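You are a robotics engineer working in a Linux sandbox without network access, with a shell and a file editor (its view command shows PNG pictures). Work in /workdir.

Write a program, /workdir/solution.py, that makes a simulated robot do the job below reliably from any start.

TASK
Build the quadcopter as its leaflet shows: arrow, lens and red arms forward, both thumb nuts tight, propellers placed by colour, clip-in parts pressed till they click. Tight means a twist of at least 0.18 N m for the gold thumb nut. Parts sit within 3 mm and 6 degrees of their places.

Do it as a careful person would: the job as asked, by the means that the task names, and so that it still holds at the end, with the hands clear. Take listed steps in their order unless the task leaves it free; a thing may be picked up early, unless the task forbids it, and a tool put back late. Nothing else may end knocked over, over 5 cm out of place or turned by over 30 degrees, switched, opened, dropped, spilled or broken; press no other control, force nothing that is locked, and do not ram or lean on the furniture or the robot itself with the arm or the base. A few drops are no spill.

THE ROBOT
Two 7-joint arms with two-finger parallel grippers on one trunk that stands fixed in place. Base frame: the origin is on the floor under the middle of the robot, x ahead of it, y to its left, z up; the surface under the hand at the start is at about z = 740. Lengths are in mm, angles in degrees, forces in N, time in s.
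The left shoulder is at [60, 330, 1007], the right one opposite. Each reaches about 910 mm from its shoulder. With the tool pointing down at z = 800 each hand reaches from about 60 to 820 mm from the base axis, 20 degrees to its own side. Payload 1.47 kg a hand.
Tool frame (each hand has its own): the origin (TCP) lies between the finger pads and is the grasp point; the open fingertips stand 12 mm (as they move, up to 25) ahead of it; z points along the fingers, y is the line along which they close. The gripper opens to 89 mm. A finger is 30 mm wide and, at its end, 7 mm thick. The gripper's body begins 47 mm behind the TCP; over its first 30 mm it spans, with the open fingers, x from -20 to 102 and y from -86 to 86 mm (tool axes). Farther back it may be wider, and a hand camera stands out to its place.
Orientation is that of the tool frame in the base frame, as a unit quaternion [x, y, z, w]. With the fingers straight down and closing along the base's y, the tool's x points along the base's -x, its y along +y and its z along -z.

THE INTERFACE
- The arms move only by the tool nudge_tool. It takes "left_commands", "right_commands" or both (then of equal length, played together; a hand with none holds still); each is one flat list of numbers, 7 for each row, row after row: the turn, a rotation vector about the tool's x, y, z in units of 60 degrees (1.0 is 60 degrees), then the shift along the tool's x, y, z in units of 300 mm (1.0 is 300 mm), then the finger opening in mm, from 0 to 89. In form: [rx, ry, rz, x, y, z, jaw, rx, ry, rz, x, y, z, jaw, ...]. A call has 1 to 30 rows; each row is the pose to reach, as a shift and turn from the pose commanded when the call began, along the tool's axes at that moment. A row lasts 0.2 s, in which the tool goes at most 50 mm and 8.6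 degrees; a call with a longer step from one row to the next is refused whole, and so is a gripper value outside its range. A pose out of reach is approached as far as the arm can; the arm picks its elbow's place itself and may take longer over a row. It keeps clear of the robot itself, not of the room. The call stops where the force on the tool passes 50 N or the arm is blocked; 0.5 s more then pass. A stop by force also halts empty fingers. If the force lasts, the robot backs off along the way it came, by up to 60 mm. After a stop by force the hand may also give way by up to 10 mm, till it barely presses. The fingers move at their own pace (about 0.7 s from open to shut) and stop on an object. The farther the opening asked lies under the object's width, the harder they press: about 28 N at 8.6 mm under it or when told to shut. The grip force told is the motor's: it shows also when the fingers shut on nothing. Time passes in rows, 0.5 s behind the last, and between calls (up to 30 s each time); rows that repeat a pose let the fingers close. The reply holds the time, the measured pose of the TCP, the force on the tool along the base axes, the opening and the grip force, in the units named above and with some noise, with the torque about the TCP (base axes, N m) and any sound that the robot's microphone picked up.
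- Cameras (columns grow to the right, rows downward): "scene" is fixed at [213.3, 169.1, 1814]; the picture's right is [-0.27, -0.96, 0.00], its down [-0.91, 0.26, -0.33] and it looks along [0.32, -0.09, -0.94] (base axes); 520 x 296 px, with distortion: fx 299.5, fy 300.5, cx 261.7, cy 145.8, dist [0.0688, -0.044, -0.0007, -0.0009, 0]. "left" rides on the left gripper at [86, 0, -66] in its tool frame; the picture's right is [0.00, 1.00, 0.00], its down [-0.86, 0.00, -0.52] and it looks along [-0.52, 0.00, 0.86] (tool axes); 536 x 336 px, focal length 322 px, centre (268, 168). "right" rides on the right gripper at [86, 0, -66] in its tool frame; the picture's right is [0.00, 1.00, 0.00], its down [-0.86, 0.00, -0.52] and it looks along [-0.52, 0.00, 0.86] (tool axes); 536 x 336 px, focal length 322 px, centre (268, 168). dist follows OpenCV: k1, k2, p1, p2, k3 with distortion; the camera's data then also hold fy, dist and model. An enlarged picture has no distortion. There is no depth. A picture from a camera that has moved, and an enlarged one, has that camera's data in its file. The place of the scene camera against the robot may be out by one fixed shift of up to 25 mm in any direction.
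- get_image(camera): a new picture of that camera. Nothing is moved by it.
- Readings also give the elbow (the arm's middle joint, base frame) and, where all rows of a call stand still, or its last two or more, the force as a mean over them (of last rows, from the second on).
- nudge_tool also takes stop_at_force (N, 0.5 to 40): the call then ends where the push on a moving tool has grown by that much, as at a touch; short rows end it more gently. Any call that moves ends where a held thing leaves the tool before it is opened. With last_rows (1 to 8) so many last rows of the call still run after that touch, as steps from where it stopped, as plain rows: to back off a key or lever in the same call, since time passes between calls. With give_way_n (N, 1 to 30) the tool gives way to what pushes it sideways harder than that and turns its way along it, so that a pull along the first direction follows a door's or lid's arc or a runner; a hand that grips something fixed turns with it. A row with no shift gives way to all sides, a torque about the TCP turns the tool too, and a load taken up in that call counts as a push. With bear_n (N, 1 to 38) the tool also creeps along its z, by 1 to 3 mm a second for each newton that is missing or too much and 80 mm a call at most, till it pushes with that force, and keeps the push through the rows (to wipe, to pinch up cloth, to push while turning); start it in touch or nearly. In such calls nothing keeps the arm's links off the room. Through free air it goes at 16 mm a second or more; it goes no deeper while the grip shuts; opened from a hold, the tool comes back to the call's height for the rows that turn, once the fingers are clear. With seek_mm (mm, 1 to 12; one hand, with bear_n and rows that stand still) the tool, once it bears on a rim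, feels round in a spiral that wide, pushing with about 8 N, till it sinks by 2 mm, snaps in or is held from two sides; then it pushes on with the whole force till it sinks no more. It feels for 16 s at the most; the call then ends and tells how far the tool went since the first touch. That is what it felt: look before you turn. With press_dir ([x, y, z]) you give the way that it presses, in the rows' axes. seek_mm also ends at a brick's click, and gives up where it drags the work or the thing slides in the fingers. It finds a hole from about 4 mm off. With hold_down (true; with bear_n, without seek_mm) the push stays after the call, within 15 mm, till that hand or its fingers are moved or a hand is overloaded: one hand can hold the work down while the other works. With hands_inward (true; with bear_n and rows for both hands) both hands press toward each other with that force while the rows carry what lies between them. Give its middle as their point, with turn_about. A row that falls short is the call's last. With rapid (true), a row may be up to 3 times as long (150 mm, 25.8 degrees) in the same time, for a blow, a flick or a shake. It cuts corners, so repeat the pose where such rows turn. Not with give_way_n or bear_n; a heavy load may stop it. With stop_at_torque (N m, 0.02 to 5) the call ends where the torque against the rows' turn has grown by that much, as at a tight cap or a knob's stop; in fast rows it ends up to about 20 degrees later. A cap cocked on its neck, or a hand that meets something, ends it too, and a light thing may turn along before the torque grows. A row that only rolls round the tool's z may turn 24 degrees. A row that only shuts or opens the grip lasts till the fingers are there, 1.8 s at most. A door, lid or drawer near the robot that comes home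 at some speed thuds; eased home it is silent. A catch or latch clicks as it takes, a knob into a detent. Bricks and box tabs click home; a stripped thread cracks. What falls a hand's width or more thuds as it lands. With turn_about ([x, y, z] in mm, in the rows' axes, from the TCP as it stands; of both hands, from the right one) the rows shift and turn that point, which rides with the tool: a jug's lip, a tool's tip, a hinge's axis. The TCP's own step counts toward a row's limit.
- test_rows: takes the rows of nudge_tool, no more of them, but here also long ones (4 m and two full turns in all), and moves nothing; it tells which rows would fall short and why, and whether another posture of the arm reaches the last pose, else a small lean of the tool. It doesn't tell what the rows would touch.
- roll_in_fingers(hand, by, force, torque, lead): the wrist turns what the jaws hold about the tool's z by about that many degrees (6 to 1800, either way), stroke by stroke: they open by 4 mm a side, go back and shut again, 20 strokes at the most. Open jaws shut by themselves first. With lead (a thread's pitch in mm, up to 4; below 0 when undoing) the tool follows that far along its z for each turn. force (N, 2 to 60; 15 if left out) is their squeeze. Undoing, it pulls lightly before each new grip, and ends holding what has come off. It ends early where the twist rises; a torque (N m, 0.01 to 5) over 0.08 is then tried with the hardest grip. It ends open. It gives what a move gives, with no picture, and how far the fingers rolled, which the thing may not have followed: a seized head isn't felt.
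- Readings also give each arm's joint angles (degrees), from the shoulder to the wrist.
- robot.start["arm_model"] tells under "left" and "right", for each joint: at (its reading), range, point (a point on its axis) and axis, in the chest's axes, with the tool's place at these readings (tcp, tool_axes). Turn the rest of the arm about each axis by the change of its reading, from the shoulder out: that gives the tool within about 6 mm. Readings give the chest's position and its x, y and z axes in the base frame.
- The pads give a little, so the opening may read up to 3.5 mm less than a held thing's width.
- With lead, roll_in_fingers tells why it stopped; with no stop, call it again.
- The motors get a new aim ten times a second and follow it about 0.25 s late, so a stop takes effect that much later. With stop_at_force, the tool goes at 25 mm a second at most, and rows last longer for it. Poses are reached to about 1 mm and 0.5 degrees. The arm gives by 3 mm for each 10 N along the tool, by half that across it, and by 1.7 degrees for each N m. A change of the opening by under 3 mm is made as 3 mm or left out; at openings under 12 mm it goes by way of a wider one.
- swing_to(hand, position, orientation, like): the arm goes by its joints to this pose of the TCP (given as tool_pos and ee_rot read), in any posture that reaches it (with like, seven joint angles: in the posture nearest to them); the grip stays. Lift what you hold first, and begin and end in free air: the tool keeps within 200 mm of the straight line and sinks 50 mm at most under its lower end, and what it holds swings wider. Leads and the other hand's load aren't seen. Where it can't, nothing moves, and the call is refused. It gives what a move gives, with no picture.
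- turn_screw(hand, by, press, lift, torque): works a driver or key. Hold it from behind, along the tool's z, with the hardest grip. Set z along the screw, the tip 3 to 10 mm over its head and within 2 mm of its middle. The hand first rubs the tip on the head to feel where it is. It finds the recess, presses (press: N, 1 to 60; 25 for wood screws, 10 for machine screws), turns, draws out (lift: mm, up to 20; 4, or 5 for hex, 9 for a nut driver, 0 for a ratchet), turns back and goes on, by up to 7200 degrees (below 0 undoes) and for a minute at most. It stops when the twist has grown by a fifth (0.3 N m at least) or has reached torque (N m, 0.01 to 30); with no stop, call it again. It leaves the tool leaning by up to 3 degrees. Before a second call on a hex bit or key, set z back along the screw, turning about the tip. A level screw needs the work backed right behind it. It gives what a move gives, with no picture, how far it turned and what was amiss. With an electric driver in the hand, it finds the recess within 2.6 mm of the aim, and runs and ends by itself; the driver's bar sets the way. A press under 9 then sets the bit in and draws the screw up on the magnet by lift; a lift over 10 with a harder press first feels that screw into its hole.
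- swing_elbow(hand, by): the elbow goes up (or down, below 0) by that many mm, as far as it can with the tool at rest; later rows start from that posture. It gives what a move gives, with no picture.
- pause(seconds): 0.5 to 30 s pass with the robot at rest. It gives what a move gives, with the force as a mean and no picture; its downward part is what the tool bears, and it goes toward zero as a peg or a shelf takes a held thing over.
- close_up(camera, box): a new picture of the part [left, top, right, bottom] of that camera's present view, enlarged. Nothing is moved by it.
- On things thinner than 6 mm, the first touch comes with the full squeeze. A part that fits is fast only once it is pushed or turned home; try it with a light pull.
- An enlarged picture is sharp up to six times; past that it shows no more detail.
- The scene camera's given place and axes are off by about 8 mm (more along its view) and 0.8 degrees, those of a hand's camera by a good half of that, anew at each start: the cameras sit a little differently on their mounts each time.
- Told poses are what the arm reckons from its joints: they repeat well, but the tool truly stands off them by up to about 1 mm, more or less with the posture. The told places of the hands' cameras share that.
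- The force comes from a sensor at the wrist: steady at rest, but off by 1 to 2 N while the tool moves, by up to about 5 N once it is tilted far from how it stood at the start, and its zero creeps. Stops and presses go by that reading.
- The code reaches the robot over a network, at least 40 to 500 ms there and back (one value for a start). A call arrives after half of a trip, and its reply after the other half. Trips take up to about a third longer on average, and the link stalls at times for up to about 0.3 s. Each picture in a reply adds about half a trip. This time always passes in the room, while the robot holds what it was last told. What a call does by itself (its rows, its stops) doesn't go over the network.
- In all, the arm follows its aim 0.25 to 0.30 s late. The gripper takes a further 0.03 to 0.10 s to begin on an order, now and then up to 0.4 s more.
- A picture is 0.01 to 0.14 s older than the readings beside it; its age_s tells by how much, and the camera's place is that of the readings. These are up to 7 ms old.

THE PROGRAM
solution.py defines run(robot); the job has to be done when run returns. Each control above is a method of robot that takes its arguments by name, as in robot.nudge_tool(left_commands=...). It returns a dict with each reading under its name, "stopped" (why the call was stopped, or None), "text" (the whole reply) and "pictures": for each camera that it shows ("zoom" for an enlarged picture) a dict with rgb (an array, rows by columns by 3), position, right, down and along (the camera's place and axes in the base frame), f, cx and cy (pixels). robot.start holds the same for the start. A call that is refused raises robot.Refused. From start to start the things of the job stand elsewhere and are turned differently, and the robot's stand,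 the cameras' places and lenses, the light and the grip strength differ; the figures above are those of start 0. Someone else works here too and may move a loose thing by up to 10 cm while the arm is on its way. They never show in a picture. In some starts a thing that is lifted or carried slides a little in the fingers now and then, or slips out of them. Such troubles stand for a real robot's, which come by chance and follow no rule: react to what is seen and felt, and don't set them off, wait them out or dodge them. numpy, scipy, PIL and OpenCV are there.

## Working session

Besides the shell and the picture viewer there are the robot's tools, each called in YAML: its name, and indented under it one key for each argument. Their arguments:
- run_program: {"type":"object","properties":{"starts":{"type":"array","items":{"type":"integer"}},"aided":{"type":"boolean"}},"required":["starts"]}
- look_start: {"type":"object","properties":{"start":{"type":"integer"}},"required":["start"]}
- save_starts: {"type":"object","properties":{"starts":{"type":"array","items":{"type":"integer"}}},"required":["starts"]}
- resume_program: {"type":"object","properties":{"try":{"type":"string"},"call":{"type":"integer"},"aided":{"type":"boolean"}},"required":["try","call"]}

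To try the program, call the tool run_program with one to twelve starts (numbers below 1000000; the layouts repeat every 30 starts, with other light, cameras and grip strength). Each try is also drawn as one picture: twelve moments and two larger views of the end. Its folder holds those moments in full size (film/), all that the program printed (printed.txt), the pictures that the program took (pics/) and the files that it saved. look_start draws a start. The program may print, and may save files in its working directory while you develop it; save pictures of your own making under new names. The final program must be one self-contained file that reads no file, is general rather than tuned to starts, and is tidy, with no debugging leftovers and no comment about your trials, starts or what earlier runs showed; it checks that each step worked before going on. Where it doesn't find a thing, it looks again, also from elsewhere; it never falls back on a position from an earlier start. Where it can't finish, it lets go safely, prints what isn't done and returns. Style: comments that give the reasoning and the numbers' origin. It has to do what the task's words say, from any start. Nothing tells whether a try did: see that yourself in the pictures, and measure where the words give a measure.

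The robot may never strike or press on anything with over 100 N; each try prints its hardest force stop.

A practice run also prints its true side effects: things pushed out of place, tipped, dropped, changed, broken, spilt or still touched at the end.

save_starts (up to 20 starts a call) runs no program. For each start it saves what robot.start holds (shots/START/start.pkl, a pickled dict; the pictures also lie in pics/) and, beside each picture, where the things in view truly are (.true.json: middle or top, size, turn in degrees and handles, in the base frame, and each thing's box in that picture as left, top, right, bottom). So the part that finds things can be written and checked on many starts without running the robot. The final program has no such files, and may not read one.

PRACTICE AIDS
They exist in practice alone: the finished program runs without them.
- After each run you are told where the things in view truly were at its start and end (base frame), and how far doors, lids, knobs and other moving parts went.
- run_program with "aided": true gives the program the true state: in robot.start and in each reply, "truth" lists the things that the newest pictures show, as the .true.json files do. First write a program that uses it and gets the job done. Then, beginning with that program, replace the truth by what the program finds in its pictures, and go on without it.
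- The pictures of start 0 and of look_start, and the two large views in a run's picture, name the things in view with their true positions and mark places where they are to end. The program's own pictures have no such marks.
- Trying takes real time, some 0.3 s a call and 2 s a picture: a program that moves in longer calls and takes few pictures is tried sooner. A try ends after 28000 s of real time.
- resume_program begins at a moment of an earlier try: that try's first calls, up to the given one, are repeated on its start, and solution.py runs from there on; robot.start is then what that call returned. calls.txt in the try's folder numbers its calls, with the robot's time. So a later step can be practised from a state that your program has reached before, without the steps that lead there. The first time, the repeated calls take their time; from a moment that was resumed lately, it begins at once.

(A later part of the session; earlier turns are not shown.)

```bash
cd /workdir && cat src/d_motion.py src/e_bench.py
```

```text
# ---------------------------------------------------------------------------
# The arms
# ---------------------------------------------------------------------------
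TABLE = 740.0
BENCH_EDGE = 215.0  # x of the bench top's near edge
DOWN = pose(R=np.diag([1.0, -1, -1]))  # fingers down, the camera on the side of +x


class Trouble(Exception):
    """A step went wrong in a way that a fresh look and another try may mend."""


def tool_at(p, yaw, along=-Z):
    """A tool pose: first set fingers down with the camera toward yaw, then leaned to point along."""
    return pose(p) @ swing(-Z, along) @ turn(Z, yaw) @ DOWN


def yaw_of(T):
    return heading((swing(T[:3, 2], -Z) @ T)[:3, 0])


class Linkage:
    """An arm's joints, for telling beforehand which poses it reaches and in what posture."""

    def __init__(self, model, chest):
        self.at, self.range = np.array(model["at"]), np.array(model["range"])
        self.points, self.axes = carry(chest, model["point"]), unit(model["axis"]) @ chest[:3, :3].T
        self.tool = chest @ pose(model["tcp"], Rotation.from_matrix(np.array(model["tool_axes"]).T).as_matrix())
        self.shoulder, self.sense = self.points[0], np.sign(self.axes[0, 2])

    def forward(self, joints):
        """The tool's pose, and its turn and shift for a radian of each joint."""
        R, p, axes, points = np.eye(3), np.zeros(3), [], []
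        for angle, point, axis in zip(np.radians(joints - self.at), self.points, self.axes):
            axes.append(R @ axis)
            points.append(R @ point + p)
            R = R @ cv2.Rodrigues(axis * angle)[0]
            p = points[-1] - R @ point
        T = pose(p, R) @ self.tool
        return T, np.hstack([axes, np.cross(axes, T[:3, 3] - np.array(points))]).T

    def roll(self, T):
        """Nearly the last joint's angle: how far the camera is turned from facing away from the shoulder."""
        return wrap(yaw_of(T) - self.bearing(T))

    def bearing(self, T):
        return heading(carry(T, (0, 0, -250)) - self.shoulder)

    def posture(self, T):
        """Joint angles that reach T with the elbow up and some room to spare, or None."""
        wrist = carry(T, (0, 0, -250)) - self.shoulder
        if norm(wrist) > 725:  # upper arm, forearm and the wrist's offset, all in line
            return None
        wish = np.array([self.sense * self.bearing(T), 20, 0, 100, 0, 80, -self.sense * self.roll(T)])
        freedom = np.array([3, 10, 1, 10, 2, 10, 10.0])  # the third and fifth joints are to stay near 0
        joints, scale = wish.copy(), np.r_[np.full(3, 200.0), np.ones(3)]
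        for step in range(25):
            now, J = self.forward(joints)
            miss = scale * np.r_[twist(T @ inv(now))[:3], T[:3, 3] - now[:3, 3]]
            if norm(miss) < 0.5:
                spare = np.minimum(joints - self.range[:, 0], self.range[:, 1] - joints).min()
                # The arm is straight when the fourth joint is at about 23 degrees.
                return joints if spare > 6 and joints[3] > 30 else None
            J = scale[:, None] * J * freedom
            back = np.radians(wish - joints) / freedom * (0.3 if step < 8 else 0)
            move = np.degrees(freedom * (back + J.T @ np.linalg.solve(J @ J.T + 400 * np.eye(6), miss - J @ back)))
            joints += move * min(1, 30 / np.abs(move).max())
        return None


class Hand:
    """One arm with its camera, and the latest readings of both."""

    def __init__(self, rig, name):
        self.rig, self.name = rig, name
        start = rig.robot.start
        self.side = 1 if name == "left" else -1
        self.arm = Linkage(start["arm_model"][name], pose(start["chest position"], np.array(start["chest axes"]).T))
        self.shoulder, self.roll = self.arm.shoulder, self.arm.roll
        self.correction, self.grey = np.eye(4), np.full(3, 135.0)
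        self.bias = np.zeros(3)
        self.note(start)
        # The readings of the TCP stand off the told place of the camera by a fixed shift.
        self.bias = np.array(start["pictures"][name]["position"]) - (self.tool @ LENS)[:3, 3]
        self.note(start)
        self.jaw, self.load, self.parked = 89.0, None, False

    def note(self, reply):
        turned = Rotation.from_quat(reply[self.name + "_ee_rot"]).as_matrix()
        self.tool = pose(np.array(reply[self.name + "_tool_pos"]) + self.bias, turned)
        self.force = np.array(reply[self.name + "_ft_force"])
        self.opening = reply[self.name + "_opening"]
        self.joints = np.array(reply[self.name + "_joint angles"])

    def line(self, A, B, mm=48.0, degrees=8.3):
        """Poses from A to B. The wrist rolls the way that doesn't pass its end stop."""
        lean = [twist(swing(-Z, T[:3, 2]))[:3] for T in (A, B)]
        spin = wrap(yaw_of(B) - yaw_of(A))
        if abs(spin) > 25:
            spin = self.roll(B) - self.roll(A) + wrap(self.arm.bearing(B) - self.arm.bearing(A))
        count = int(max(norm(B[:3, 3] - A[:3, 3]) / mm, np.hypot(spin, np.degrees(norm(lean[1] - lean[0]))) / degrees)) + 1
        while True:
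            poses = [untwist(np.r_[lean[0] + (lean[1] - lean[0]) * s, A[:3, 3] + (B[:3, 3] - A[:3, 3]) * s])
                     @ turn(Z, yaw_of(A) + spin * s) @ DOWN for s in np.linspace(0, 1, count + 1)]
            if all(gap(a, b)[1] <= degrees for a, b in zip(poses, poses[1:])):
                return poses[1:]
            count += 1

    def rows(self, poses, jaw=None):
        steps = [twist(inv(self.tool) @ T) for T in poses]
        return [float(x) for v in steps for x in (*np.degrees(v[:3]) / 60, *v[3:] / 300, self.jaw if jaw is None else jaw)]

    def nudge(self, poses, **options):
        return self.rig.call("nudge_tool", **{self.name + "_commands": self.rows(poses)}, **options)

    def follow(self, goals, mm=48.0, **options):
        """Goes through the goals in straight lines; ends early where the robot stops a call."""
        poses = [T for A, B in zip([self.tool] + goals, goals) for T in self.line(A, B, mm)]
        while True:
            # A call's rows are counted from its first pose, so it can't hold half a turn.
            count = next((i for i, T in enumerate(poses[:30]) if gap(self.tool, T)[1] > 165), 30)
            reply, poses = self.nudge(poses[:count], **options), poses[count:]
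            if reply["stopped"] or not poses:
                return reply

    def swing_to(self, T, joints):
        quaternion = Rotation.from_matrix(T[:3, :3]).as_quat()
        return self.rig.call("swing_to", hand=self.name, position=(T[:3, 3] - self.bias).tolist(),
                             orientation=quaternion.tolist(), like=joints.tolist())

    def set_jaw(self, jaw):
        self.jaw = float(np.clip(jaw, 0, 89))
        return self.nudge([self.tool])

    def picture(self, points=None, margin=10):
        """A picture, enlarged round these points if they leave room for that."""
        size = self.rig.size
        box = None
        if points is not None:
            local = carry(inv(self.tool @ LENS @ self.correction), points)
            pixels = local[:, :2] / local[:, 2:] * self.rig.focal[self.name] + size / 2
            pad = margin * self.rig.focal[self.name] / local[:, 2].min()
            low, high = np.maximum(pixels.min(0) - pad, 0), np.minimum(pixels.max(0) + pad, size)
            half = max(((high - low) / size).max(), 1 / 5) * size / 2
            middle = np.clip((low + high) / 2, half, size - half)
            if half[0] < 0.45 * size[0]:
                box = [int(v) for v in (*(middle - half), *(middle + half))]
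        if box:
            data = self.rig.call("close_up", camera=self.name, box=box)["pictures"]["zoom"]
        else:
            data = self.rig.call("get_image", camera=self.name)["pictures"][self.name]
        picture = Picture(data, self.correction, self.grey)
        picture.hands = [(fingers(round(self.opening)), picture.tool)]
        return picture


def viewpoint(target, distance, yaw, pitch):
    """The tool pose whose camera faces the target from that far, pitch degrees off straight down."""
    along = carry(turn(Z, yaw) @ turn(Y, pitch), -Z)
    T = turn(Z, yaw) @ turn(Y, pitch - angle_between(LENS[:3, 2], Z)) @ DOWN
    return pose(np.asarray(target) - along * distance - carry(T, LENS[:3, 3])) @ T


class Rig:
    """The robot with its two hands."""

    def __init__(self, robot):
        self.robot, self.time = robot, 0.0
        self.clicks = 0  # how many clips hold: one snaps as it takes, and pops if it comes out again
        pictures = robot.start["pictures"]
        self.size = np.array(pictures["left"]["rgb"].shape[1::-1])
        self.focal = {name: pictures[name]["f"] for name in ("left", "right")}
        self.hands = self.left, self.right = Hand(self, "left"), Hand(self, "right")

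    def other(self, hand):
        return self.right if hand is self.left else self.left

    def call(self, control, **arguments):
        reply = getattr(self.robot, control)(**arguments)
        for line in reply["text"].splitlines():
            if line.startswith("heard"):
                self.clicks += line.count("snap") - line.count("pop")
        if "left_tool_pos" in reply:
            self.time = reply["time"]
            for hand in self.hands:
                hand.note(reply)
        return reply


def calibrate(pictures, kind, T):
    """Finds how the camera truly sits on its mount from several pictures of one still thing.

    Each picture gives the thing's pose before the camera; only the right correction makes them
    all agree on one pose in the room. Returns the correction, that pose, and how many pictures served.
    """
    correction = np.eye(4)
    mount = stiffness(0.6, (4, 4, 6))  # the stated errors of a hand's camera
    for reaches in ((8, 5, 3, 1.5), (2, 1), (1, 0.7)):
        views = []
        for picture in pictures:
            picture.camera = picture.told @ correction
            fit = fit_pose(kind.shape, T, [picture], stiffness(5, 15), reaches)
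            if fit.share < 0.6:
                # Until the correction is known, the thing may show 20 mm from where it is expected.
                found = recognise(kind, [picture], T[:3, 3], 40, TABLE, cover(picture, picture.hands, 10), [Z])
                found = found and fit_pose(kind.shape, found.T, [picture], stiffness(5, 15), (6, 3, 1.5, 1))
                fit = found if found and found.merit > fit.merit else fit
            if fit.share > 0.35:
                # The arm's own reckoning is off by some 0.4 mm and 0.07 degrees from pose to pose.
                spread = np.linalg.inv(fit.information + stiffness(5, 15)) + np.linalg.inv(stiffness(0.07, 0.4))
                views.append((picture.told, inv(picture.camera) @ fit.T, np.linalg.cholesky(np.linalg.inv(spread)).T))

        def misfit(v):
            moved, place = untwist(v[:6]), T @ untwist(v[6:])
            flat = np.r_[place[:2, 2] / np.radians(0.15), (place[2, 3] - TABLE) / 1.5]
            return np.concatenate([root @ twist(inv(told @ moved @ seen) @ place) for told, seen, root in views]
                                  + [np.sqrt(mount) @ v[:6], flat])

        result = least_squares(misfit, np.r_[twist(correction), np.zeros(6)], loss="soft_l1", f_scale=2, x_scale="jac")
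        correction, T = untwist(result.x[:6]), T @ untwist(result.x[6:])
    for picture in pictures:
        picture.camera = picture.told @ correction
    return correction, T, len(views)


# ---------------------------------------------------------------------------
# What is known about the bench
# ---------------------------------------------------------------------------
ROOT = (-52, 0, 0)  # the middle between an arm's two holes
PERCHES = (14, 26, 38, 50)  # heights at which a part may lie on the quadcopter, to within a fit's reach


class Thing:
    def __init__(self, kind, T):
        self.kind, self.T = kind, T
        self.step = None  # by which it was mounted
        # Its pose in the hub's frame once it is mounted: as the leaflet has it, and as last measured.
        self.home = self.seat = np.eye(4) if kind is HUB else None
        self.fast = False  # whether it is known to be home: clicked, tight, or down on its seat
        self.rolled = 0.0  # degrees by which a nut has been turned
        self.seen = self.laid = False  # whether it has been seen from near, and laid down by a hand

    @property
    def middle(self):
        return carry(self.T, self.kind.shape.middle)

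    @property
    def body(self):
        return self.kind.shape, self.T

    @property
    def anchor(self):
        """The point by which it is held on its seat."""
        return np.array(ROOT if self.kind in ARMS else (0, 0, 0), float)


class Bench:
    def __init__(self):
        self.level = TABLE
        self.things, self.leaflets = [], []
        self.kept_free = []  # (shape, pose) of places where nothing is to be put down
        self.assembled = None, []
        self.duds = []  # (kind, place) of what looked like a part from afar but not from near

    def all_of(self, kind):
        return [thing for thing in self.things if thing.kind is kind]

    def loose(self, kind):
        return [thing for thing in self.all_of(kind) if thing.seat is None]

    @property
    def hub(self):
        return self.all_of(HUB)[0]

    def built(self):
        return [thing for thing in self.things if thing.seat is not None]

    def mounted(self, step):
        return next((thing for thing in self.things if thing.step is step), None)

    def core(self):
        """The hub and what can't turn on it, as one kind, and the things that it is made of."""
        things = [thing for thing in self.built() if thing.kind not in ARMS + PROPELLERS + [NUT]]
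        if things != self.assembled[1]:
            solids = [(colour, carry(thing.seat, points)) for thing in things for colour, points in thing.kind.shape.solids]
            self.assembled = Kind("quadcopter", solids, "teal", 1, [Z], 1), things
        return self.assembled

    def move_hub(self, T):
        for thing in self.built():
            thing.T = T @ thing.seat

    def perched(self, thing):
        """Whether a loose part lies on the quadcopter or against it."""
        return thing.seat is None and room(*thing.body, [other.body for other in self.built()]) < 3

    def neighbours(self, thing):
        """The loose parts within a hand's width of this one, nearest first."""
        gaps = {other: room(*thing.body, [other.body], 70) for kind in PARTS for other in self.loose(kind) if other is not thing}
        return sorted((other for other in gaps if gaps[other] < 70), key=gaps.get)

    def bodies(self, *but):
        return [thing.body for thing in self.things if thing not in but] + self.leaflets

    def hiders(self, *but):
        """What may hide a part. Boards lie under the parts, and leaflets behind them."""
        return [thing.body for thing in self.things if thing not in but and thing.kind not in BOARDS]

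    def room(self, shape, T, *but, enough=8.0):
        return room(shape, T, self.bodies(*but), min(enough, lowest(shape, T) - self.level))

    def floor(self, spot):
        """The height of the bench or board at that spot."""
        under = [thing.kind.shape.clearance(carry(inv(thing.T), [(spot[0], spot[1], self.level + 4)]))[0]
                 for thing in self.things if thing.kind in BOARDS]
        return self.level + (8 if min(under, default=1) < 0 else 0)

    def find_leaflets(self, pictures):
        """A leaflet stands on its front edge and leans back by a third of its height."""
        self.leaflets = []
        for picture in pictures:
            pixels = np.dstack(np.meshgrid(*map(np.arange, picture.size)))
            places = picture.on_level(pixels, self.level)
            # They stand behind the work, farther off than the middle of any board.
            mask = ((picture.likeness("paper") > 0.5) & (places[..., 0] > 760)).astype(np.uint8)
            mask = cv2.morphologyEx(mask, cv2.MORPH_CLOSE, np.ones((5, 5), np.uint8))
            for patch in patches(cv2.morphologyEx(mask, cv2.MORPH_OPEN, np.ones((5, 5), np.uint8))):
                x, y, _ = places[patch[:, 1], patch[:, 0]].T
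                if len(patch) > 4000 and np.ptp(x) > 100:
                    front = np.percentile(x, 0.5)
                    # Its foot is made up of the leaning face and, seen from aside, the lower edge of
                    # a side wall. Taking either for the other makes the leaflet too wide.
                    eye, foot = picture.camera[:3, 3], x < front + 30
                    share = (front + (eye[2] - self.level) / 3.3 - eye[0]) / (x + (eye[2] - self.level) / 3.3 - eye[0])
                    spans = y[foot], (eye[1] + (y - eye[1]) * share)[foot]
                    sides = max(span.min() for span in spans), min(span.max() for span in spans)
                    wedge = [(front + back, side, self.level + up) for side in sides
                             for back, up in ((0, 0), (85, 280), (250, 0), (250, 280))]
                    self.leaflets.append((Shape([("paper", wedge)]), np.eye(4)))

    def masked(self, picture, kind, perched, *but):
        """The pixels that known things account for. A part perched on the quadcopter hides some of that."""
        built = self.built() if perched else []
        known = self.bodies() if kind in BOARDS else self.hiders(*but, *built) + self.leaflets
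        alike = cover(picture, [thing.body for thing in built], 2, [kind.key])
        return cover(picture, picture.hands, 10) | cover(picture, known, 2) | alike

    def seek(self, kind, pictures, spot, radius, floor, hidden, perched):
        """The best fit of a kind round a spot, at that floor or perched on the quadcopter; or None."""
        pixel = pictures[0].project(spot)[0]
        places = [(spot, floor)] + [(pictures[0].on_level(pixel, self.level + up + 15), self.level + up) for up in PERCHES * perched]
        fits = [recognise(kind, pictures, place, radius, height, hidden, kind.rests) for place, height in places]
        return max(filter(None, fits), key=lambda fit: fit.merit, default=None)

    def take_stock(self, pictures, kinds, together=True, perched=False):
        """Seeks all that is missing of these kinds. Pictures agree only once the cameras are calibrated."""
        for kind in kinds:
            tried, fits = [], []
            while len(self.all_of(kind)) < kind.count:
                for picture in pictures:
                    picture.blockers = self.hiders()
                for picture in pictures:
                    hidden = self.masked(picture, kind, perched)
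                    for spot in spots_of(kind, picture, hidden, self.level + 4):
                        done = any(norm(spot - old) < (3 if seen is picture else 12 * good) for old, seen, good in tried)
                        on_bench = BENCH_EDGE < spot[0] < 1000 and abs(spot[1]) < 680
                        if done or not on_bench or perched and norm(spot - self.hub.middle) > 200:
                            continue
                        views = [picture] + [other for other in pictures
                                             if together and other is not picture and other.shows(other.project(spot)[0], 5)]
                        fit = self.seek(kind, views, spot, max(20, 0.8 * kind.shape.radius), self.floor(spot), hidden, perched)
                        tried.append((spot, picture, bool(fit and fit.share > 0.7)))
                        # The two boards differ by no more than 10 mm in width.
                        if fit and kind in BOARDS and any(fit_pose(other.shape, fit.T, views, stiffness(1, 5), (7, 4, 2, 1)).merit
                                                          > fit.merit for other in BOARDS if other is not kind):
                            continue
                        fits.append(fit)
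                fits = [fit for fit in fits if fit and self.believable(kind, fit)]
                if not fits:
                    break
                self.add(kind, max(fits, key=lambda fit: fit.merit))

    def missing(self):
        return [kind for kind in PARTS if len(self.all_of(kind)) < kind.count]

    def fit_core(self, pictures, mm):
        """Finds the hub by all that is fixed on it. It stands flat on the bench: only its place and heading are open."""
        kind, things = self.core()
        for picture in pictures:
            picture.blockers = self.hiders(*things)
        T = pose((*self.hub.T[:2, 3], self.level)) @ turn(Z, heading(self.hub.T[:3, 0]))
        fit = fit_pose(kind.shape, T, pictures, stiffness((0.25, 0.25, mm), (mm, mm, 0.8)), (2 * mm, mm, 1, 0.7))
        found = fit.share > 0.35 and fit.matched > 100
        if found:
            self.move_hub(fit.T)
        return found

    def fit_mounted(self, thing, pictures):
        """Measures one built part by itself: the top plate has 0.5 mm of play, and an arm 3 degrees."""
        for picture in pictures:
            picture.blockers = self.hiders(thing)
        turns, mm = (2, 1.5) if thing.kind in ARMS else (0.6, 0.7)
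        prior = stiffness((0.3, 0.3, turns), (mm, mm, 0.3), thing.anchor)
        fit = fit_pose(thing.kind.shape, thing.T, pictures, prior, (4 * mm, 2 * mm, 1, 0.7))
        if fit.share > 0.35 and thing.kind is HUB:
            self.move_hub(fit.T)
        elif fit.share > 0.35:
            thing.T, thing.seat = fit.T, inv(self.hub.T) @ fit.T
        return fit.share > 0.35

    def refresh(self, pictures):
        """Forgets the loose things that no longer lie as they did, and finds the hub if that has moved."""
        def showing(thing):
            near = sorted(pictures, key=lambda picture: norm(picture.project(thing.middle)[0] - picture.centre))
            return [picture for picture in near[:3] if picture.shows(picture.project(thing.middle)[0], 5)]

        views = self.all_of(HUB) and showing(self.hub)
        if views and not self.fit_core(views, 3):
            views[0].blockers, kind = [], self.core()[0]
            fit = recognise(kind, views[:1], self.hub.middle, 130, self.level, cover(views[0], views[0].hands, 10), [Z])
            if fit and fit.share > 0.35:
                self.move_hub(fit.T)
                self.fit_core(showing(self.hub), 3)
        for thing in [thing for kind in PARTS for thing in self.loose(kind) if not self.perched(thing)]:
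            views = showing(thing)
            for picture in views:
                picture.blockers = self.hiders(thing)
            if views and fit_pose(thing.kind.shape, thing.T, views, stiffness(3, 2), (3, 2, 1)).share < 0.45:
                self.things.remove(thing)

    def believable(self, kind, fit):
        middle = carry(fit.T, kind.shape.middle)
        rivals = [thing for thing in self.things if (thing.kind in BOARDS) == (kind in BOARDS)]
        return (fit.share > 0.4 and fit.matched > 2.5 * kind.shape.radius
                and -20 < lowest(kind.shape, fit.T) - self.level < 70
                and all(norm(middle - thing.middle) > 12 for thing in rivals if thing.kind is not HUB)
                and all(other is not kind or norm(middle - place) > 15 for other, place in self.duds)
                and room(kind.shape, fit.T, [thing.body for thing in rivals]) > -3.5)

    def add(self, kind, fit):
        T = fit.T
        if kind in BOARDS:
            # A board lies flat, and its outline alone doesn't tell its ends apart: the rails and
            # the mast's holder are at the end away from the robot.
            T = pose((*T[:2, 3], self.level)) @ turn(Z, (heading(T[:3, 0]) + 90) % 180 - 90)
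        self.things.append(Thing(kind, T))
        self.things[-1].fit = fit
```

```bash
cd /workdir && cat src/f_plans.py
```

```text
# ---------------------------------------------------------------------------
# Choosing grasps and places
# ---------------------------------------------------------------------------
CLEAR = 115.0  # nothing on the bench stands higher than this, the built mast (97 mm) included
# Height of the TCP over a nut's underside while it is turned: the fingertips then pass 2.5 mm
# over the battery's frame, which stands 11 mm high.
NUT_GRIP = 13.5 + tip_reach(26)
SWEPT = Shape([("body", prism(circle(100), -46, 25)), ("body", prism(circle(216), -300, -46))])  # by a rolling hand
# The middle lines of the finished quadcopter, in the hub's frame.
SPINE = np.array([carry(turn(Z, a), (r, 0, 0)) for a in range(45, 360, 90) for r in range(0, 151, 15)]
                 + [(0, y, 0) for y in range(-105, 106, 15)])
# The height at which a fingertip presses, if not the top: on an arm's root, and inside the plate's frame.
PRESS_LEVEL = {RED_ARM: 34, WHITE_ARM: 34, PLATE: 3}
MEETING_SPOTS = np.array([(540, 0), (470, 0), (600, 0), (540, 140), (540, -140), (450, 220), (450, -220)])
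APPROACH = 55.0  # length of the straight, slow way in to a grasp


class Grasp:
    """A pose of the tool in a part's frame, on one of its pinches."""

    def __init__(self, kind, pinch, T, cost):
        self.kind, self.pinch, self.T, self.cost = kind, pinch, T, cost
        self.shut = whole_hand(round(pinch.width))

    def opening(self, spare):
        return min(89, round(self.pinch.width) + 2 * spare)

    def fits(self):
        """Whether nothing but the pads would touch the part."""
        return all(room(whole_hand(self.opening(spare)), self.T, [(self.kind.shape, np.eye(4))], 1) > 0.4 for spare in (1, 5))


@functools.lru_cache(maxsize=None)
def grasps_of(kind):
    """All ways to take a kind: each pinch, from all round it, at several depths, either way round."""
    grasps = []
    for pinch in kind.pinches:
        first = -Z if abs(pinch.across[2]) < 0.5 else X
        for angle in np.arange(0, 360, 7.5):
            along = carry(turn(pinch.across, angle), first)
            half = np.abs(along) @ pinch.half
            for overlap in (15, 11.5, 8.7, 6.5, 5):
                if overlap < 2 * half + 7:
                    p = pinch.middle + along * (overlap - half - tip_reach(pinch.width))
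                    grasps += [Grasp(kind, pinch, pose(p, np.c_[np.cross(y, along), y, along]),
                                     pinch.cost + 0.05 * max(0, 12 - overlap) ** 2) for y in (pinch.across, -pinch.across)]
    return grasps, np.array([grasp.T for grasp in grasps]), np.array([grasp.cost for grasp in grasps])


def lean_of(T):
    """Degrees by which the fingers of one or many tool poses point away from straight down."""
    return np.degrees(np.arccos(np.clip(-T[..., 2, 2], -1, 1)))


def lowest_tip(kind, tools):
    """The height of the fingertips' lowest corner for each grasp of a kind, from its tool pose."""
    tips = np.array([tip_reach(grasp.pinch.width) for grasp in grasps_of(kind)[0]])
    return tools[:, 2, 3] + tips * tools[:, 2, 2] - 15 * np.abs(tools[:, 2, 0])


def levelled(kind, T):
    """A round part's pose with its y level, so that one of its pinches closes level."""
    if kind.folds or abs(T[2, 2]) > 0.999:
        return T
    return T @ turn(Z, heading(T[2, :3]))


class Pick:
    """A grasp that a hand can make on a thing where it lies.

    spare is the gap to each open finger. T is the tool's pose in the thing's frame; it differs
    from the grasp's where the fingers come askew and turn the thing square as they shut.
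    """

    def __init__(self, hand, thing, grasp, T, spare, cost):
        self.hand, self.thing, self.grasp, self.T, self.spare, self.cost = hand, thing, grasp, T, spare, cost


class Planner:
    def __init__(self, rig, bench):
        self.rig, self.bench = rig, bench
        self.failed = []  # tool poses at which a grasp has gone wrong

    def above(self, hand, T, bodies):
        """The pose in free air over T, and its posture; bodies are what the tool carries, itself included."""
        rise = max(0, self.bench.level + CLEAR - min(lowest(shape, T @ local) for shape, local in bodies))
        inward = unit((hand.shoulder - T[:3, 3]) * (1, 1, 0))
        for slant in (0, 0.5, 1, -0.5) if rise else (0,):
            high = pose(rise * (Z + slant * inward)) @ T
            joints = hand.arm.posture(high)
            if joints is not None and all(room(shape, high @ local, self.bench.leaflets) > 5 for shape, local in bodies):
                return high, joints
        return None

    def reaches(self, hand, T, shape):
        """Whether the hand can go to T, back from it along its fingers, and up from either."""
        back = T @ shift(z=-APPROACH)
        return all(hand.arm.posture(P) is not None and self.above(hand, P, [(shape, np.eye(4))]) for P in (T, back))

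    def picks(self, thing, hands, extra=0.0, skew=0, budget=600):
        """The grasps that can be made on a thing, cheapest first. extra is a further cost for each grasp."""
        thing.T = levelled(thing.kind, thing.T)
        grasps, local, cost = grasps_of(thing.kind)
        squared = turned_about(thing.T, thing.middle, turn(Z, skew))
        tools, lean = squared @ local, lean_of(squared @ local)
        corner = lowest_tip(thing.kind, tools)
        cost = np.where((lean < 80) & (corner > self.bench.floor(thing.middle) - 7), cost + extra + 0.02 * lean + abs(skew) / 8, np.inf)
        cost[corner < self.bench.level + 1.5] = np.inf
        for old in self.failed:
            cost += 2.5 * (np.abs(tools - old)[:, :3] @ (1, 1, 1, 0.1) < 0.6).all(1)
        wrists = tools[:, :3, 3] - 250 * tools[:, :3, 2]
        queue = []
        for hand in hands:
            stretch = norm(wrists - hand.shoulder)
            total = np.where(stretch < 722, cost + stretch / 1000, np.inf)
            queue += [(total[i], len(queue) + i, hand, i) for i in np.flatnonzero(np.isfinite(total))]
        queue = [(total, n, hand, grasps[i]) for n, (total, _, hand, i) in enumerate(queue)]
        heapq.heapify(queue)
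        while queue and budget:
            total, n, hand, entry = heapq.heappop(queue)
            if isinstance(entry, Pick):
                yield entry
                continue
            T = squared @ entry.T
            if hand.arm.posture(T) is None or not entry.fits:
                continue
            budget -= 1
            least = self.bench.room(entry.shut, T, thing, enough=5)
            for spare in (8, 5, 3) if least > 1.2 else ():
                opened = whole_hand(entry.opening(spare))
                gaps = [self.bench.room(opened, T @ shift(z=-back), thing, enough=5) for back in (0, APPROACH / 2)]
                if min(gaps) > 1.2 and (not skew or room(opened, T, [thing.body]) > 1.5):
                    if self.reaches(hand, T, opened):
                        # Tight places and a wrist near its end stop cost more; it waits for its turn again.
                        total += 0.25 * (5 - min(gaps + [least])) + 0.15 * (8 - spare) + abs(hand.roll(T)) / 300
                        heapq.heappush(queue, (total, n, hand, Pick(hand, thing, entry, inv(thing.T) @ T, spare, total)))
                    break

    def can_set(self, hand, T, width, *but, spare=0.8):
        """Whether the hand can let go of something that wide at T."""
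        shapes = [whole_hand(min(89, round(width) + wider)) for wider in (0, 8)]
        return (hand.arm.posture(T) is not None and all(self.bench.room(shape, T, *but, enough=2) > spare for shape in shapes)
                and self.reaches(hand, T, shapes[1]))

    def seat_for(self, hand, tool, width, seats, *but, spare=0.8):
        """Of seats that are all right for a part, the one that suits the hand best; tool is in the part's frame."""
        for seat in sorted(seats, key=lambda seat: abs(hand.roll(self.bench.hub.T @ seat @ tool))):
            if self.can_set(hand, self.bench.hub.T @ seat @ tool, width, *but, spare=spare):
                return seat
        return None

    def mounting_cost(self, step):
        """What each grasp costs when the part is pressed home with it."""
        grasps, local, _ = grasps_of(step.kind)
        lean = lean_of(local)
        firm = np.array([grasp.pinch.firm for grasp in grasps])
        cost = np.where(firm & (lean < step.lean + 1), 0.04 * lean, np.inf)
        if step.kind is MAST:
            # Only a camera on the side of the rod sees the rod's end.
            cost[local[:, 2, 0] > -0.3] = np.inf
        if step.kind is CAMERA:
            # From behind, the thumb nut hides its frame.
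            cost[local[:, 1, 0] < -0.5] = np.inf
        return cost

    def direct(self, thing, step, hands):
        """A pick after which the part can go straight to its seat."""
        for pick in itertools.islice(self.picks(thing, hands, self.mounting_cost(step)), 60):
            if self.seat_for(pick.hand, pick.grasp.T, pick.grasp.pinch.width, step.seats, thing) is not None:
                return pick
        return None

    def free_spots(self, hand, kind, *but):
        """Places on the bare bench with room for a part and the fingers round it, handiest first."""
        others = self.bench.bodies(*but) + self.bench.kept_free
        taken = cKDTree(np.vstack([carry(T, shape.probes)[:, :2] for shape, T in others] + [np.zeros((1, 2))]))
        spots = np.array([(x, hand.side * y) for x in range(250, 700, 20) for y in range(-200, 520, 20)], float)
        spare = np.minimum(taken.query(spots)[0] - 10, spots[:, 0] - BENCH_EDGE - 15) - kind.shape.radius
        cost = norm(spots - (400, hand.side * 230)) - 5 * np.minimum(spare, 45)
        good = [spots[i] for i in np.argsort(cost) if spare[i] > 5 and self.bench.floor(spots[i]) == self.bench.level]
        chosen = []
        for spot in good:
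            if len(chosen) < 4 and all(norm(spot - other) > 70 for other in chosen):
                chosen.append(spot)
        return chosen

    def rest_for(self, hand, thing, tool, width, rests, step=None):
        """Where the hand can lay a part down, if possible so that it can then go straight to its seat."""
        kind, options = thing.kind, []
        for number, up in enumerate(rests):
            if not kind.folds and abs(up[2]) < 0.99:
                # A round part lies on any side: take the one on which the fingers close level.
                side = unit(np.cross(tool[:3, 1], Z))
                sides = [s * side * np.sqrt(1 - up[2] ** 2) + up[2] * Z for s in (-1, 1)] if side.any() else []
            else:
                sides = [up]
            for up in sides:
                if lean_of(swing(up, Z) @ tool) < 80:
                    for rank, spot in enumerate(self.free_spots(hand, kind, thing)):
                        for yaw in range(0, 360, 30):
                            T = lying(kind, up, yaw, *spot, self.bench.level)
                            options.append((10 * number + rank + abs(hand.roll(T @ tool)) / 180, len(options), T))
        feasible = (T for _, _, T in sorted(options)[:100] if self.can_set(hand, T @ tool, width, thing))
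        first, was = None, thing.T
        for T in itertools.islice(feasible, 8 if step else 1):
            first, thing.T = T if first is None else first, T
            onward = step and self.direct(thing, step, self.rig.hands)
            thing.T = was
            if onward:
                return T
        return first

    def relay(self, thing, rests):
        """A pick after which the part can be laid down nearby in one of these rests."""
        _, local, _ = grasps_of(thing.kind)
        lean = np.min([lean_of(swing(up, Z) @ local) for up in rests], axis=0)
        extra = np.where(lean < 80, 0.02 * lean, np.inf) if thing.kind is not MAST else 0.0
        for skew in (0, 12, -12, 24, -24):
            for pick in itertools.islice(self.picks(thing, self.rig.hands, extra, skew), 25):
                if self.rest_for(pick.hand, thing, pick.grasp.T, pick.grasp.pinch.width, rests) is not None:
                    return pick
        return None

    def meeting(self, giver, thing, tool, width, step, gap=2.5, worst=np.inf):
        """How the other hand can take a part over: cost, grasp and the part's pose in the air, or None.

        gap is what has to stay between the hands; grasps that cost more than worst aren't tried.
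        """
        kind, taker = thing.kind, self.rig.other(giver)
        grasps, local, cost = grasps_of(kind)
        # Failing a grasp that mounts the part, one that lays it down the right way up will do.
        rest = lying(kind, kind.rests[0], 0, 0, 0, 0) @ local
        lays = (lean_of(rest) < 50) & (np.abs(rest[:, 2, 1]) < 0.2) & (lowest_tip(kind, rest) > 1.5)
        cost = cost + np.minimum(self.mounting_cost(step), np.where(lays, 4, np.inf))
        cost[local[:, :3, 2] @ tool[:3, 2] > 0.2] = np.inf
        placed = 0
        for i in np.argsort(cost)[:600]:
            grasp = grasps[i]
            if cost[i] >= worst or placed > 5:
                break
            pairs = ((round(width), grasp.opening(6)), (round(width) + 10, grasp.opening(0)))
            if all(room(whole_hand(b), grasp.T, [(whole_hand(min(89, a)), tool)], 3) > gap for a, b in pairs) and grasp.fits:
                T, placed = self.meeting_place(giver, tool, taker, grasp.T), placed + 1
                if T is not None:
                    return cost[i], grasp, T
        return None

    def meeting_place(self, giver, given, taker, taken):
        """A pose of the part before the chest at which both hands come from their own sides."""
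        left, right = (given, taken) if giver.side > 0 else (taken, given)
        apart, mean = unit(right[:3, 2] - left[:3, 2]), left[:3, 2] + right[:3, 2]
        level = swing(apart, Y)
        # If the part should fall, it is better off beside the quadcopter than on it.
        for x, y in sorted(MEETING_SPOTS, key=lambda spot: -min(220, norm(spot - self.bench.hub.T[:2, 3]))):
            options = []
            for angle in range(0, 360, 20):
                T, postures = shift(x, y, self.bench.level + 260) @ turn(Y, angle) @ level, []
                for (hand, tool), back in itertools.product(((giver, given), (taker, taken)), (0, APPROACH + 60)):
                    postures.append(hand.arm.posture(T @ tool @ shift(z=-back)))
                    if postures[-1] is None or room(whole_hand(40), T @ tool @ shift(z=-back), self.bench.leaflets) < 8:
                        break
                else:
                    ease = sum(np.abs(joints[[4, 6]]).sum() for joints in postures) / 600 + (T[:3, :3] @ mean)[2]
                    options.append((ease, len(options), T))
            if options:
                return min(options)[2]
        return None

    def handover(self, thing, step):
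        """The pick after which the other hand can take the part over best."""
        tried, best, least = set(), None, np.inf
        for pick in itertools.islice(self.picks(thing, self.rig.hands), 300):
            if pick.cost > least:
                break
            grasp = pick.grasp
            alike = (grasp.pinch.width, *np.round([*grasp.pinch.middle, grasp.cost, lean_of(grasp.T) / 30], 0))
            if alike not in tried:
                tried.add(alike)
                meeting = self.meeting(pick.hand, thing, grasp.T, grasp.pinch.width, step, worst=least - pick.cost)
                if meeting:
                    best, least = pick, pick.cost + meeting[0]
        return best

    def steadying(self, turner, nut):
        """How one hand stands over a nut and the other holds the hub's far end meanwhile: (pose, pick) or None."""
        holder, hub = self.rig.other(turner), self.bench.hub
        # Half-way through its range, the wrist can roll either way.
        over = tool_at(carry(nut.T, (0, 0, NUT_GRIP)), heading(nut.middle - turner.shoulder))
        if not self.reaches(turner, over, whole_hand(40)):
            return None
        options = []
        for grasp in grasps_of(HUB)[0]:
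            T = hub.T @ grasp.T
            if grasp.pinch.middle[1] * nut.seat[1, 3] < 0 and lean_of(T) < 55:
                apart = norm(carry(T, (0, 0, -250)) - carry(over, (0, 0, -250)))
                options.append((grasp.cost + lean_of(T) / 30 - min(apart, 260) / 50 + abs(holder.roll(T)) / 180, len(options), grasp))
        for cost, _, grasp in sorted(options):
            T = hub.T @ grasp.T
            if (grasp.fits and room(whole_hand(grasp.opening(6)), T, [(SWEPT, over)], 12) > 10
                    and self.can_set(holder, T, grasp.opening(2), hub, spare=1.5)):
                return over, Pick(holder, hub, grasp, grasp.T, 6, cost)
        return None

    def fingertip(self, thing):
        """A hand and its pose for pressing on the middle of a mounted part with shut fingers, or None."""
        top = carry(thing.T, thing.anchor + Z * PRESS_LEVEL.get(thing.kind, thing.kind.shape.high[2]))
        for hand in sorted(self.rig.hands, key=lambda hand: hand.parked):
            for roll in (0, 30, -30, 60, -60, 90, -90):
                T = tool_at(top + Z * tip_reach(0), heading(top - hand.shoulder) + roll)
                if self.bench.room(whole_hand(0), T, thing, enough=2) > 1 and self.reaches(hand, T, whole_hand(0)):
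                    return hand, T
        return None

    def in_the_way(self, site):
        """The loose parts that lie where the quadcopter or the fingers beside it will be."""
        spine = cKDTree(carry(site, SPINE)[:, :2])
        return [thing for kind in PARTS for thing in self.bench.loose(kind)
                if spine.query(carry(thing.T, kind.shape.probes)[:, :2])[0].min() < 38]

    def site(self):
        """Where to build: a pose of the hub at which both hands reach all four motors; None if it may stay."""
        bench, hub = self.bench, self.bench.hub
        motors = SPINE[norm(SPINE) > 149]
        trees = [(thing, cKDTree(carry(thing.T, thing.kind.shape.probes)[:, :2])) for thing in bench.things if thing is not hub]
        places = [pose((*hub.T[:2, 3], bench.level)) @ turn(Z, heading(hub.T[:3, 0]))]
        places += [shift(x, y, bench.level) @ turn(Z, yaw)
                   for x in range(340, 561, 20) for y in range(-120, 121, 20) for yaw in (0, -15, 15)]
        points = np.array([carry(T, SPINE)[:, :2] for T in places])
        ends = np.array([carry(T, motors)[:, :2] for T in places])
        stretch = np.max([norm(ends - hand.shoulder[:2]).max(1) for hand in self.rig.hands], axis=0)
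        # A part that is dropped near the bench's edge might go over it.
        margin = points[..., 0].min(1) - BENCH_EDGE
        cost = np.where((stretch < 700) & (margin > 20), stretch / 200 + ramp(stretch, 660, 700) + 0.7 * ramp(margin, 85, 35), np.inf)
        # With the studs side by side, each hand turns the nut on its side while the other holds the far end.
        cost[0] += -0.5 if abs(hub.T[1, 1]) > 0.93 else np.inf
        for thing, tree in trees:
            distance = tree.query(points)[0].min(1)
            # An arm's motor is 16 mm in radius, and the fingers beside an arm reach out 30 mm.
            cost += np.where(distance < 28, 100, 0) if thing.kind in BOARDS else 3 * (distance < 40) + ramp(distance, 70, 40)
        best = int(np.argmin(cost))
        return places[best] if best else None
```

```bash
cd /workdir && cat src/g_handling.py
```

```text
# ---------------------------------------------------------------------------
# Moving about, looking and handling
# ---------------------------------------------------------------------------
EMPTY = 0.7  # fingers shut on nothing read less than this; on a blade, the thinnest thing, they read 1.5


class Load:
    """A thing in the fingers: its pose in the tool frame, and the pinch by which it is held."""

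    def __init__(self, thing, T, pinch, opening):
        self.thing, self.T, self.pinch, self.opening = thing, T, pinch, opening
        self.share = 0.0  # how well it fitted in the last picture
        self.astray = False  # whether it may sit quite otherwise than it is thought to


class Worker:
    def __init__(self, robot):
        self.rig, self.bench = Rig(robot), Bench()
        self.planner = Planner(self.rig, self.bench)
        self.ready = False  # whether the cameras are calibrated and the bench is surveyed
        self.attempt = 0  # how often the present action has gone wrong

    # -- moving about --

    def carried(self, hand):
        bodies = [(whole_hand(round(max(hand.opening, hand.jaw))), np.eye(4))]
        return bodies + ([(hand.load.thing.kind.shape, hand.load.T)] if hand.load else [])

    def mind_load(self, hand):
        """Tells from the opening whether the load is still held as it was taken."""
        load = hand.load
        if load and hand.opening < EMPTY:
            hand.load = None
            raise Trouble(f"the {load.thing.kind.name} slipped out of the fingers")
        if load and not load.astray and abs(hand.opening - load.opening) > 3.5:
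            load.astray = True
            raise Trouble(f"the {load.thing.kind.name} has turned over between the fingers")

    def height(self, hand, T):
        return min(lowest(shape, T @ local) for shape, local in self.carried(hand)) - self.bench.level

    def slide(self, hand, T, slow=False):
        """A straight move that has to arrive; slow ones end at a touch."""
        reply = hand.follow([T], mm=12, stop_at_force=6) if slow else hand.follow([T], mm=30)
        if reply["stopped"] or gap(hand.tool, T)[0] > 3:
            raise Trouble(f"the {hand.name} hand didn't get where it was sent")

    def rise(self, hand):
        if self.height(hand, hand.tool) < CLEAR - 15:
            high = self.planner.above(hand, hand.tool, self.carried(hand))
            inward = unit((hand.shoulder - hand.tool[:3, 3]) * (1, 1, 0))
            hand.follow([high[0] if high else pose(CLEAR * (Z + 0.3 * inward)) @ hand.tool], mm=35)

    def swings_clear(self, hand, start, end):
        bodies = self.carried(hand)
        low = min(CLEAR - 20, self.height(hand, hand.arm.forward(start)[0]) - 5)
        for share in np.linspace(0, 1, 13)[1:-1]:
            T = hand.arm.forward(start + (end - start) * share)[0]
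            if self.height(hand, T) < low or any(room(shape, T @ local, self.bench.leaflets) < 5 for shape, local in bodies):
                return False
        return True

    def swing(self, hand, T, joints):
        """By the joints to a pose in free air: at once, or else by way of a high pose near the robot."""
        between = []
        for share in (0.5, 0, 1):
            bearing = hand.arm.bearing(hand.tool) * (1 - share) + hand.arm.bearing(T) * share
            roll = np.clip(hand.roll(hand.tool) * (1 - share) + hand.roll(T) * share, -150, 150)
            between.append(tool_at(hand.shoulder + carry(turn(Z, bearing), (460, 0, 10)), bearing + roll))
        for route in ([], between[:1], between[1:]):
            stops = [(P, hand.arm.posture(P)) for P in route] + [(T, joints)]
            postures = [hand.joints] + [posture for _, posture in stops]
            if all(self.swings_clear(hand, a, b) for a, b in zip(postures, postures[1:])):
                try:
                    for P, posture in stops:
                        if hand.swing_to(P, posture)["stopped"]:
                            raise Trouble(f"the {hand.name} arm was stopped on its way")
                    return
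                except self.rig.robot.Refused:
                    continue
        raise Trouble(f"the {hand.name} arm found no way")

    def travel(self, hand, T, alone=True):
        """Brings the tool to T through free air, having sent the other hand aside."""
        if alone:
            self.park(self.rig.other(hand))
        hand.parked = False
        high = self.planner.above(hand, T, self.carried(hand))
        if high is None:
            raise Trouble(f"a pose is out of the {hand.name} hand's reach")
        self.rise(hand)
        self.swing(hand, *high)
        self.mind_load(hand)
        if self.height(hand, T) < CLEAR - 1 or hand.jaw and abs(hand.opening - hand.jaw) > 3:
            self.slide(hand, T)

    def park(self, hand):
        if not hand.parked:
            self.travel(hand, tool_at((330, hand.side * 590, 1000), hand.side * 45), alone=False)
            hand.parked = True

    # -- looking --

    def viewpoints(self, hand, target, wishes):
        """For each wished (distance, roll, pitch) of the camera, the nearest pose that the hand can take."""
        # Each new attempt looks from other sides, in case glare or a shadow was to blame.
        bodies, poses, aside = self.carried(hand), [], (0, 25, -25)[self.attempt % 3]
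        changes = sorted(((d, r, p) for d in (0, 50, 110) for r in range(-180, 180, 30) for p in (0, -12, 12, 25)),
                         key=lambda c: c[0] / 2 + abs(c[1]) / 2 + abs(c[2]))
        for distance, roll, pitch in wishes:
            for d, r, p in changes:
                T = viewpoint(target, distance + d, heading(target - hand.shoulder) + roll + aside + r, pitch + p)
                if (self.height(hand, T) > CLEAR - 1 and all(gap(T, other)[1] > 20 for other in poses)
                        and self.planner.above(hand, T, bodies)):
                    poses.append(T)
                    break
        return poses

    def picture_of(self, hand, points, *subjects):
        picture = hand.picture(points)
        picture.blockers = self.bench.hiders(*subjects)
        if hand.load and hand.load.thing not in subjects:
            picture.hands.append((hand.load.thing.kind.shape, picture.tool @ hand.load.T))
        return picture

    def views(self, hand, thing, wishes, margin=12):
        points = np.vstack([carry(thing.T, thing.kind.shape.points) + margin * v for v in (X, -X, Y, -Y)])
        pictures = []
        for T in self.viewpoints(hand, thing.middle, wishes):
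            self.travel(hand, T)
            pictures.append(self.picture_of(hand, points, thing))
        if not pictures:
            raise Trouble(f"the {hand.name} camera can't get near the {thing.kind.name}")
        return pictures

    def nearest_hand(self, point):
        return min(self.rig.hands, key=lambda hand: norm(point - hand.shoulder) - 120 * (not hand.parked))

    def overview(self, spots, distance=430):
        """Pictures from straight above these spots."""
        pictures = {hand: [] for hand in self.rig.hands}
        for x, y in spots:
            target = np.array([x, y, self.bench.level])
            hand = self.rig.left if y > 0 else self.rig.right
            for T in self.viewpoints(hand, target, [(distance, -heading(target - hand.shoulder), 0)]):
                self.travel(hand, T)
                pictures[hand].append(hand.picture())
        return pictures

    def locate(self, thing, hand):
        """A close look at a loose thing from two sides. Forgets it where it isn't there."""
        kind, bench = thing.kind, self.bench
        distance = 175 + 0.5 * kind.shape.radius
        pictures = self.views(hand, thing, [(distance, -45, 22), (distance, 45, 38)])
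        fit = fit_pose(kind.shape, thing.T, pictures, stiffness(6, 5), (5, 3, 1.5, 1))
        if fit.share < 0.65 or len(kind.rests) > 1 and kind not in ARMS:
            floor, perched = max(bench.floor(thing.middle), lowest(kind.shape, thing.T) - 3), bench.perched(thing)
            other = bench.seek(kind, pictures, thing.middle, 25, floor, bench.masked(pictures[0], kind, perched, thing), perched)
            fit = other if other and other.merit > fit.merit else fit
        if kind in PROPELLERS:
            over = turned_about(np.eye(4), Z * BLADE_LEVEL, turn(X, 180))
            twins = [fit_pose(kind.shape, T, pictures, stiffness(6, 5), (2, 1.5, 1)) for T in (fit.T, fit.T @ over)]
            fit = max(twins, key=lambda twin: twin.merit)
        if fit.share < 0.42 or fit.matched < 3 * kind.shape.radius:
            if not thing.seen:
                bench.duds.append((kind, thing.middle))
            bench.things.remove(thing)
            raise Trouble(f"the {kind.name} isn't where it was seen")
        thing.T, thing.seen = fit.T, True
        return pictures

    # -- handling --

    def close_on(self, hand, thing, grasp):
        """Shuts the fingers, which draws the part to their middle."""
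        pinch = grasp.pinch
        hand.set_jaw(0)
        if not pinch.width - 4.5 < hand.opening < pinch.width + 4.5 or hand.opening < EMPTY:
            return False
        T = inv(hand.tool) @ thing.T
        middle, across = carry(T, pinch.middle), T[:3, :3] @ pinch.across
        T = shift(y=-middle[1]) @ turned_about(T, middle, swing(across, Y * np.sign(across[1])))
        hand.load = Load(thing, T, pinch, hand.opening)
        return True

    def check_load(self, hand, picture=None):
        """Measures how the held part sits in the fingers; it may have slid or turned between the pads."""
        load, shape = hand.load, hand.load.thing.kind.shape
        self.mind_load(hand)
        picture = picture or hand.picture(carry(hand.tool @ load.T, shape.points))
        picture.blockers = self.bench.hiders(load.thing)
        # The pads leave a part free along x and z and about y, and hold it in the other ways.
        prior = stiffness((1.2, 2.5, 1.2), (1.2, 0.5, 1.2), load.pinch.middle, load.T[:3, :3]) / (1 if load.pinch.firm else 9)
        fit = near = fit_pose(shape, picture.tool @ load.T, [picture], prior, (2.5, 1.5, 1, 0.7))
        # One picture tells depth poorly, so a part is taken to have slid far only where that fits much better.
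        if fit.share < max(0.5, 0.7 * load.share):
            middle = carry(load.T, load.pinch.middle)
            for x, z, angle in itertools.product((0, -5, 5), (0, -4, 4), (0, -14, 14)):
                T = picture.tool @ shift(x, 0, z) @ turned_about(load.T, middle, turn(Y, angle))
                other = fit_pose(shape, T, [picture], prior / 4, (4, 2.5, 1.5, 0.7))
                fit = other if other.merit > max(fit.merit, 1.5 * near.merit) else fit
        if fit.share > 0.35:
            load.T, load.share = inv(picture.tool) @ fit.T, fit.share
        return fit.share > 0.35

    def grip(self, pick, pictures, alone=True):
        """Makes a planned grasp, after a last look from just before it."""
        hand, thing, grasp, shape = pick.hand, pick.thing, pick.grasp, pick.thing.kind.shape
        hand.jaw = grasp.opening(pick.spare)
        self.travel(hand, thing.T @ pick.T @ shift(z=-APPROACH), alone)
        picture = self.picture_of(hand, carry(thing.T, shape.points), thing)
        fit = fit_pose(shape, thing.T, [picture], stiffness(2, 1.5) if pictures else stiffness(0.5, 1), (3, 2, 1, 0.7))
        if fit.share > 0.33 and pictures:
            fit = fit_pose(shape, fit.T, pictures + [picture], stiffness(3, 3), (4, 2, 1, 0.7))
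        if fit.share < 0.33:
            raise Trouble(f"the {thing.kind.name} no longer lies as it did")
        thing.T = fit.T
        if thing.kind is HUB:
            self.bench.move_hub(fit.T)
        goal = thing.T @ pick.T
        hand.follow([goal @ shift(z=-APPROACH + 8), goal], mm=10, stop_at_force=5)
        if gap(hand.tool, goal)[0] > 2.5 or not self.close_on(hand, thing, grasp):
            self.planner.failed.append(goal)
            self.let_go(hand, hand.opening if hand.jaw == 0 else grasp.pinch.width)
            raise Trouble(f"the fingers didn't close on the {thing.kind.name} as they should")

    def take(self, pick, pictures):
        hand, thing = pick.hand, pick.thing
        self.grip(pick, pictures)
        perched, down = self.bench.perched(thing), hand.tool
        self.bench.things.remove(thing)
        # Straight up at first, off any peg.
        lifted = shift(z=22) @ down
        if hand.arm.posture(lifted) is not None:
            hand.follow([lifted], mm=8, stop_at_force=30)
            self.mind_load(hand)
        if perched and not self.bench.fit_core([self.picture_of(hand, None)], 3):
            hand.follow([down], mm=8, stop_at_force=5)
            self.bench.things.append(thing)
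            self.let_go(hand, hand.opening)
            raise Trouble(f"the quadcopter comes up with the {thing.kind.name}")
        self.rise(hand)
        if not self.check_load(hand):
            raise Trouble(f"the {thing.kind.name} doesn't sit in the fingers as it should")

    def let_go(self, hand, width):
        """Opens a little, then draws back along the fingers."""
        hand.set_jaw(width + 9)
        hand.load = None
        hand.follow([hand.tool @ shift(z=-30), hand.tool @ shift(z=-APPROACH)], mm=15)

    def put_down(self, hand, T):
        """Lowers the held thing until it touches down at T, and leaves it there."""
        load = hand.load
        goal = T @ inv(load.T)
        self.travel(hand, shift(z=60) @ goal)
        hand.follow([shift(z=-6) @ goal], mm=8, stop_at_force=3.5)
        load.thing.T = hand.tool @ load.T
        self.mind_load(hand)
        if lowest(load.thing.kind.shape, load.thing.T) - self.bench.level > 12 and not load.astray:
            load.astray = True
            self.bench.kept_free.append(load.thing.body)
            raise Trouble(f"something lies where the {load.thing.kind.name} was to be put down")
        self.bench.things.append(load.thing)
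        self.let_go(hand, hand.opening)

    def lay_aside(self, hand, step=None):
        load, tool = hand.load, inv(hand.load.T)
        # If the part can't be laid in any of its rests, it is set down as it hangs from the fingers.
        for rests in (load.thing.kind.rests, [-tool[:3, 2]]):
            T = self.planner.rest_for(hand, load.thing, tool, load.pinch.width, rests, step)
            if T is not None:
                return self.put_down(hand, T)
        raise Trouble(f"there is no place to put the {load.thing.kind.name} down")

    def hand_over(self, giver, step):
        """The other hand takes the part from another side; returns that hand."""
        load, taker = giver.load, self.rig.other(giver)
        thing, shape = load.thing, load.thing.kind.shape
        # The part never sits just as planned; if need be, less room between the hands will do.
        situation = giver, thing, inv(load.T), load.pinch.width, step
        meeting = self.planner.meeting(*situation) or self.planner.meeting(*situation, gap=0.5)
        if meeting is None:
            raise Trouble(f"the {thing.kind.name} can't be handed over")
        _, grasp, T = meeting
        self.travel(giver, T @ inv(load.T))
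        self.check_load(giver)
        thing.T = giver.tool @ load.T
        taker.jaw = grasp.opening(6)
        self.travel(taker, thing.T @ grasp.T @ shift(z=-APPROACH - 60), alone=False)
        self.slide(taker, thing.T @ grasp.T @ shift(z=-30))
        picture = taker.picture(carry(thing.T, shape.points))
        picture.hands.append((fingers(round(giver.opening)), giver.tool))
        fit = fit_pose(shape, thing.T, [picture], stiffness(2, 1.2), (3, 2, 1, 0.7))
        thing.T = fit.T if fit.share > 0.35 else thing.T
        taker.follow([thing.T @ grasp.T @ shift(z=-18), thing.T @ grasp.T], mm=6, stop_at_force=3)
        taken = gap(taker.tool, thing.T @ grasp.T)[0] < 3 and self.close_on(taker, thing, grasp)
        leaver = giver if taken else taker
        self.let_go(leaver, load.pinch.width if taken else grasp.pinch.width)
        leaver.follow([leaver.tool @ shift(z=-60)])
        self.park(leaver)
        if not taken or not self.check_load(taker):
            raise Trouble(f"handing the {thing.kind.name} over went wrong")
        return taker
```

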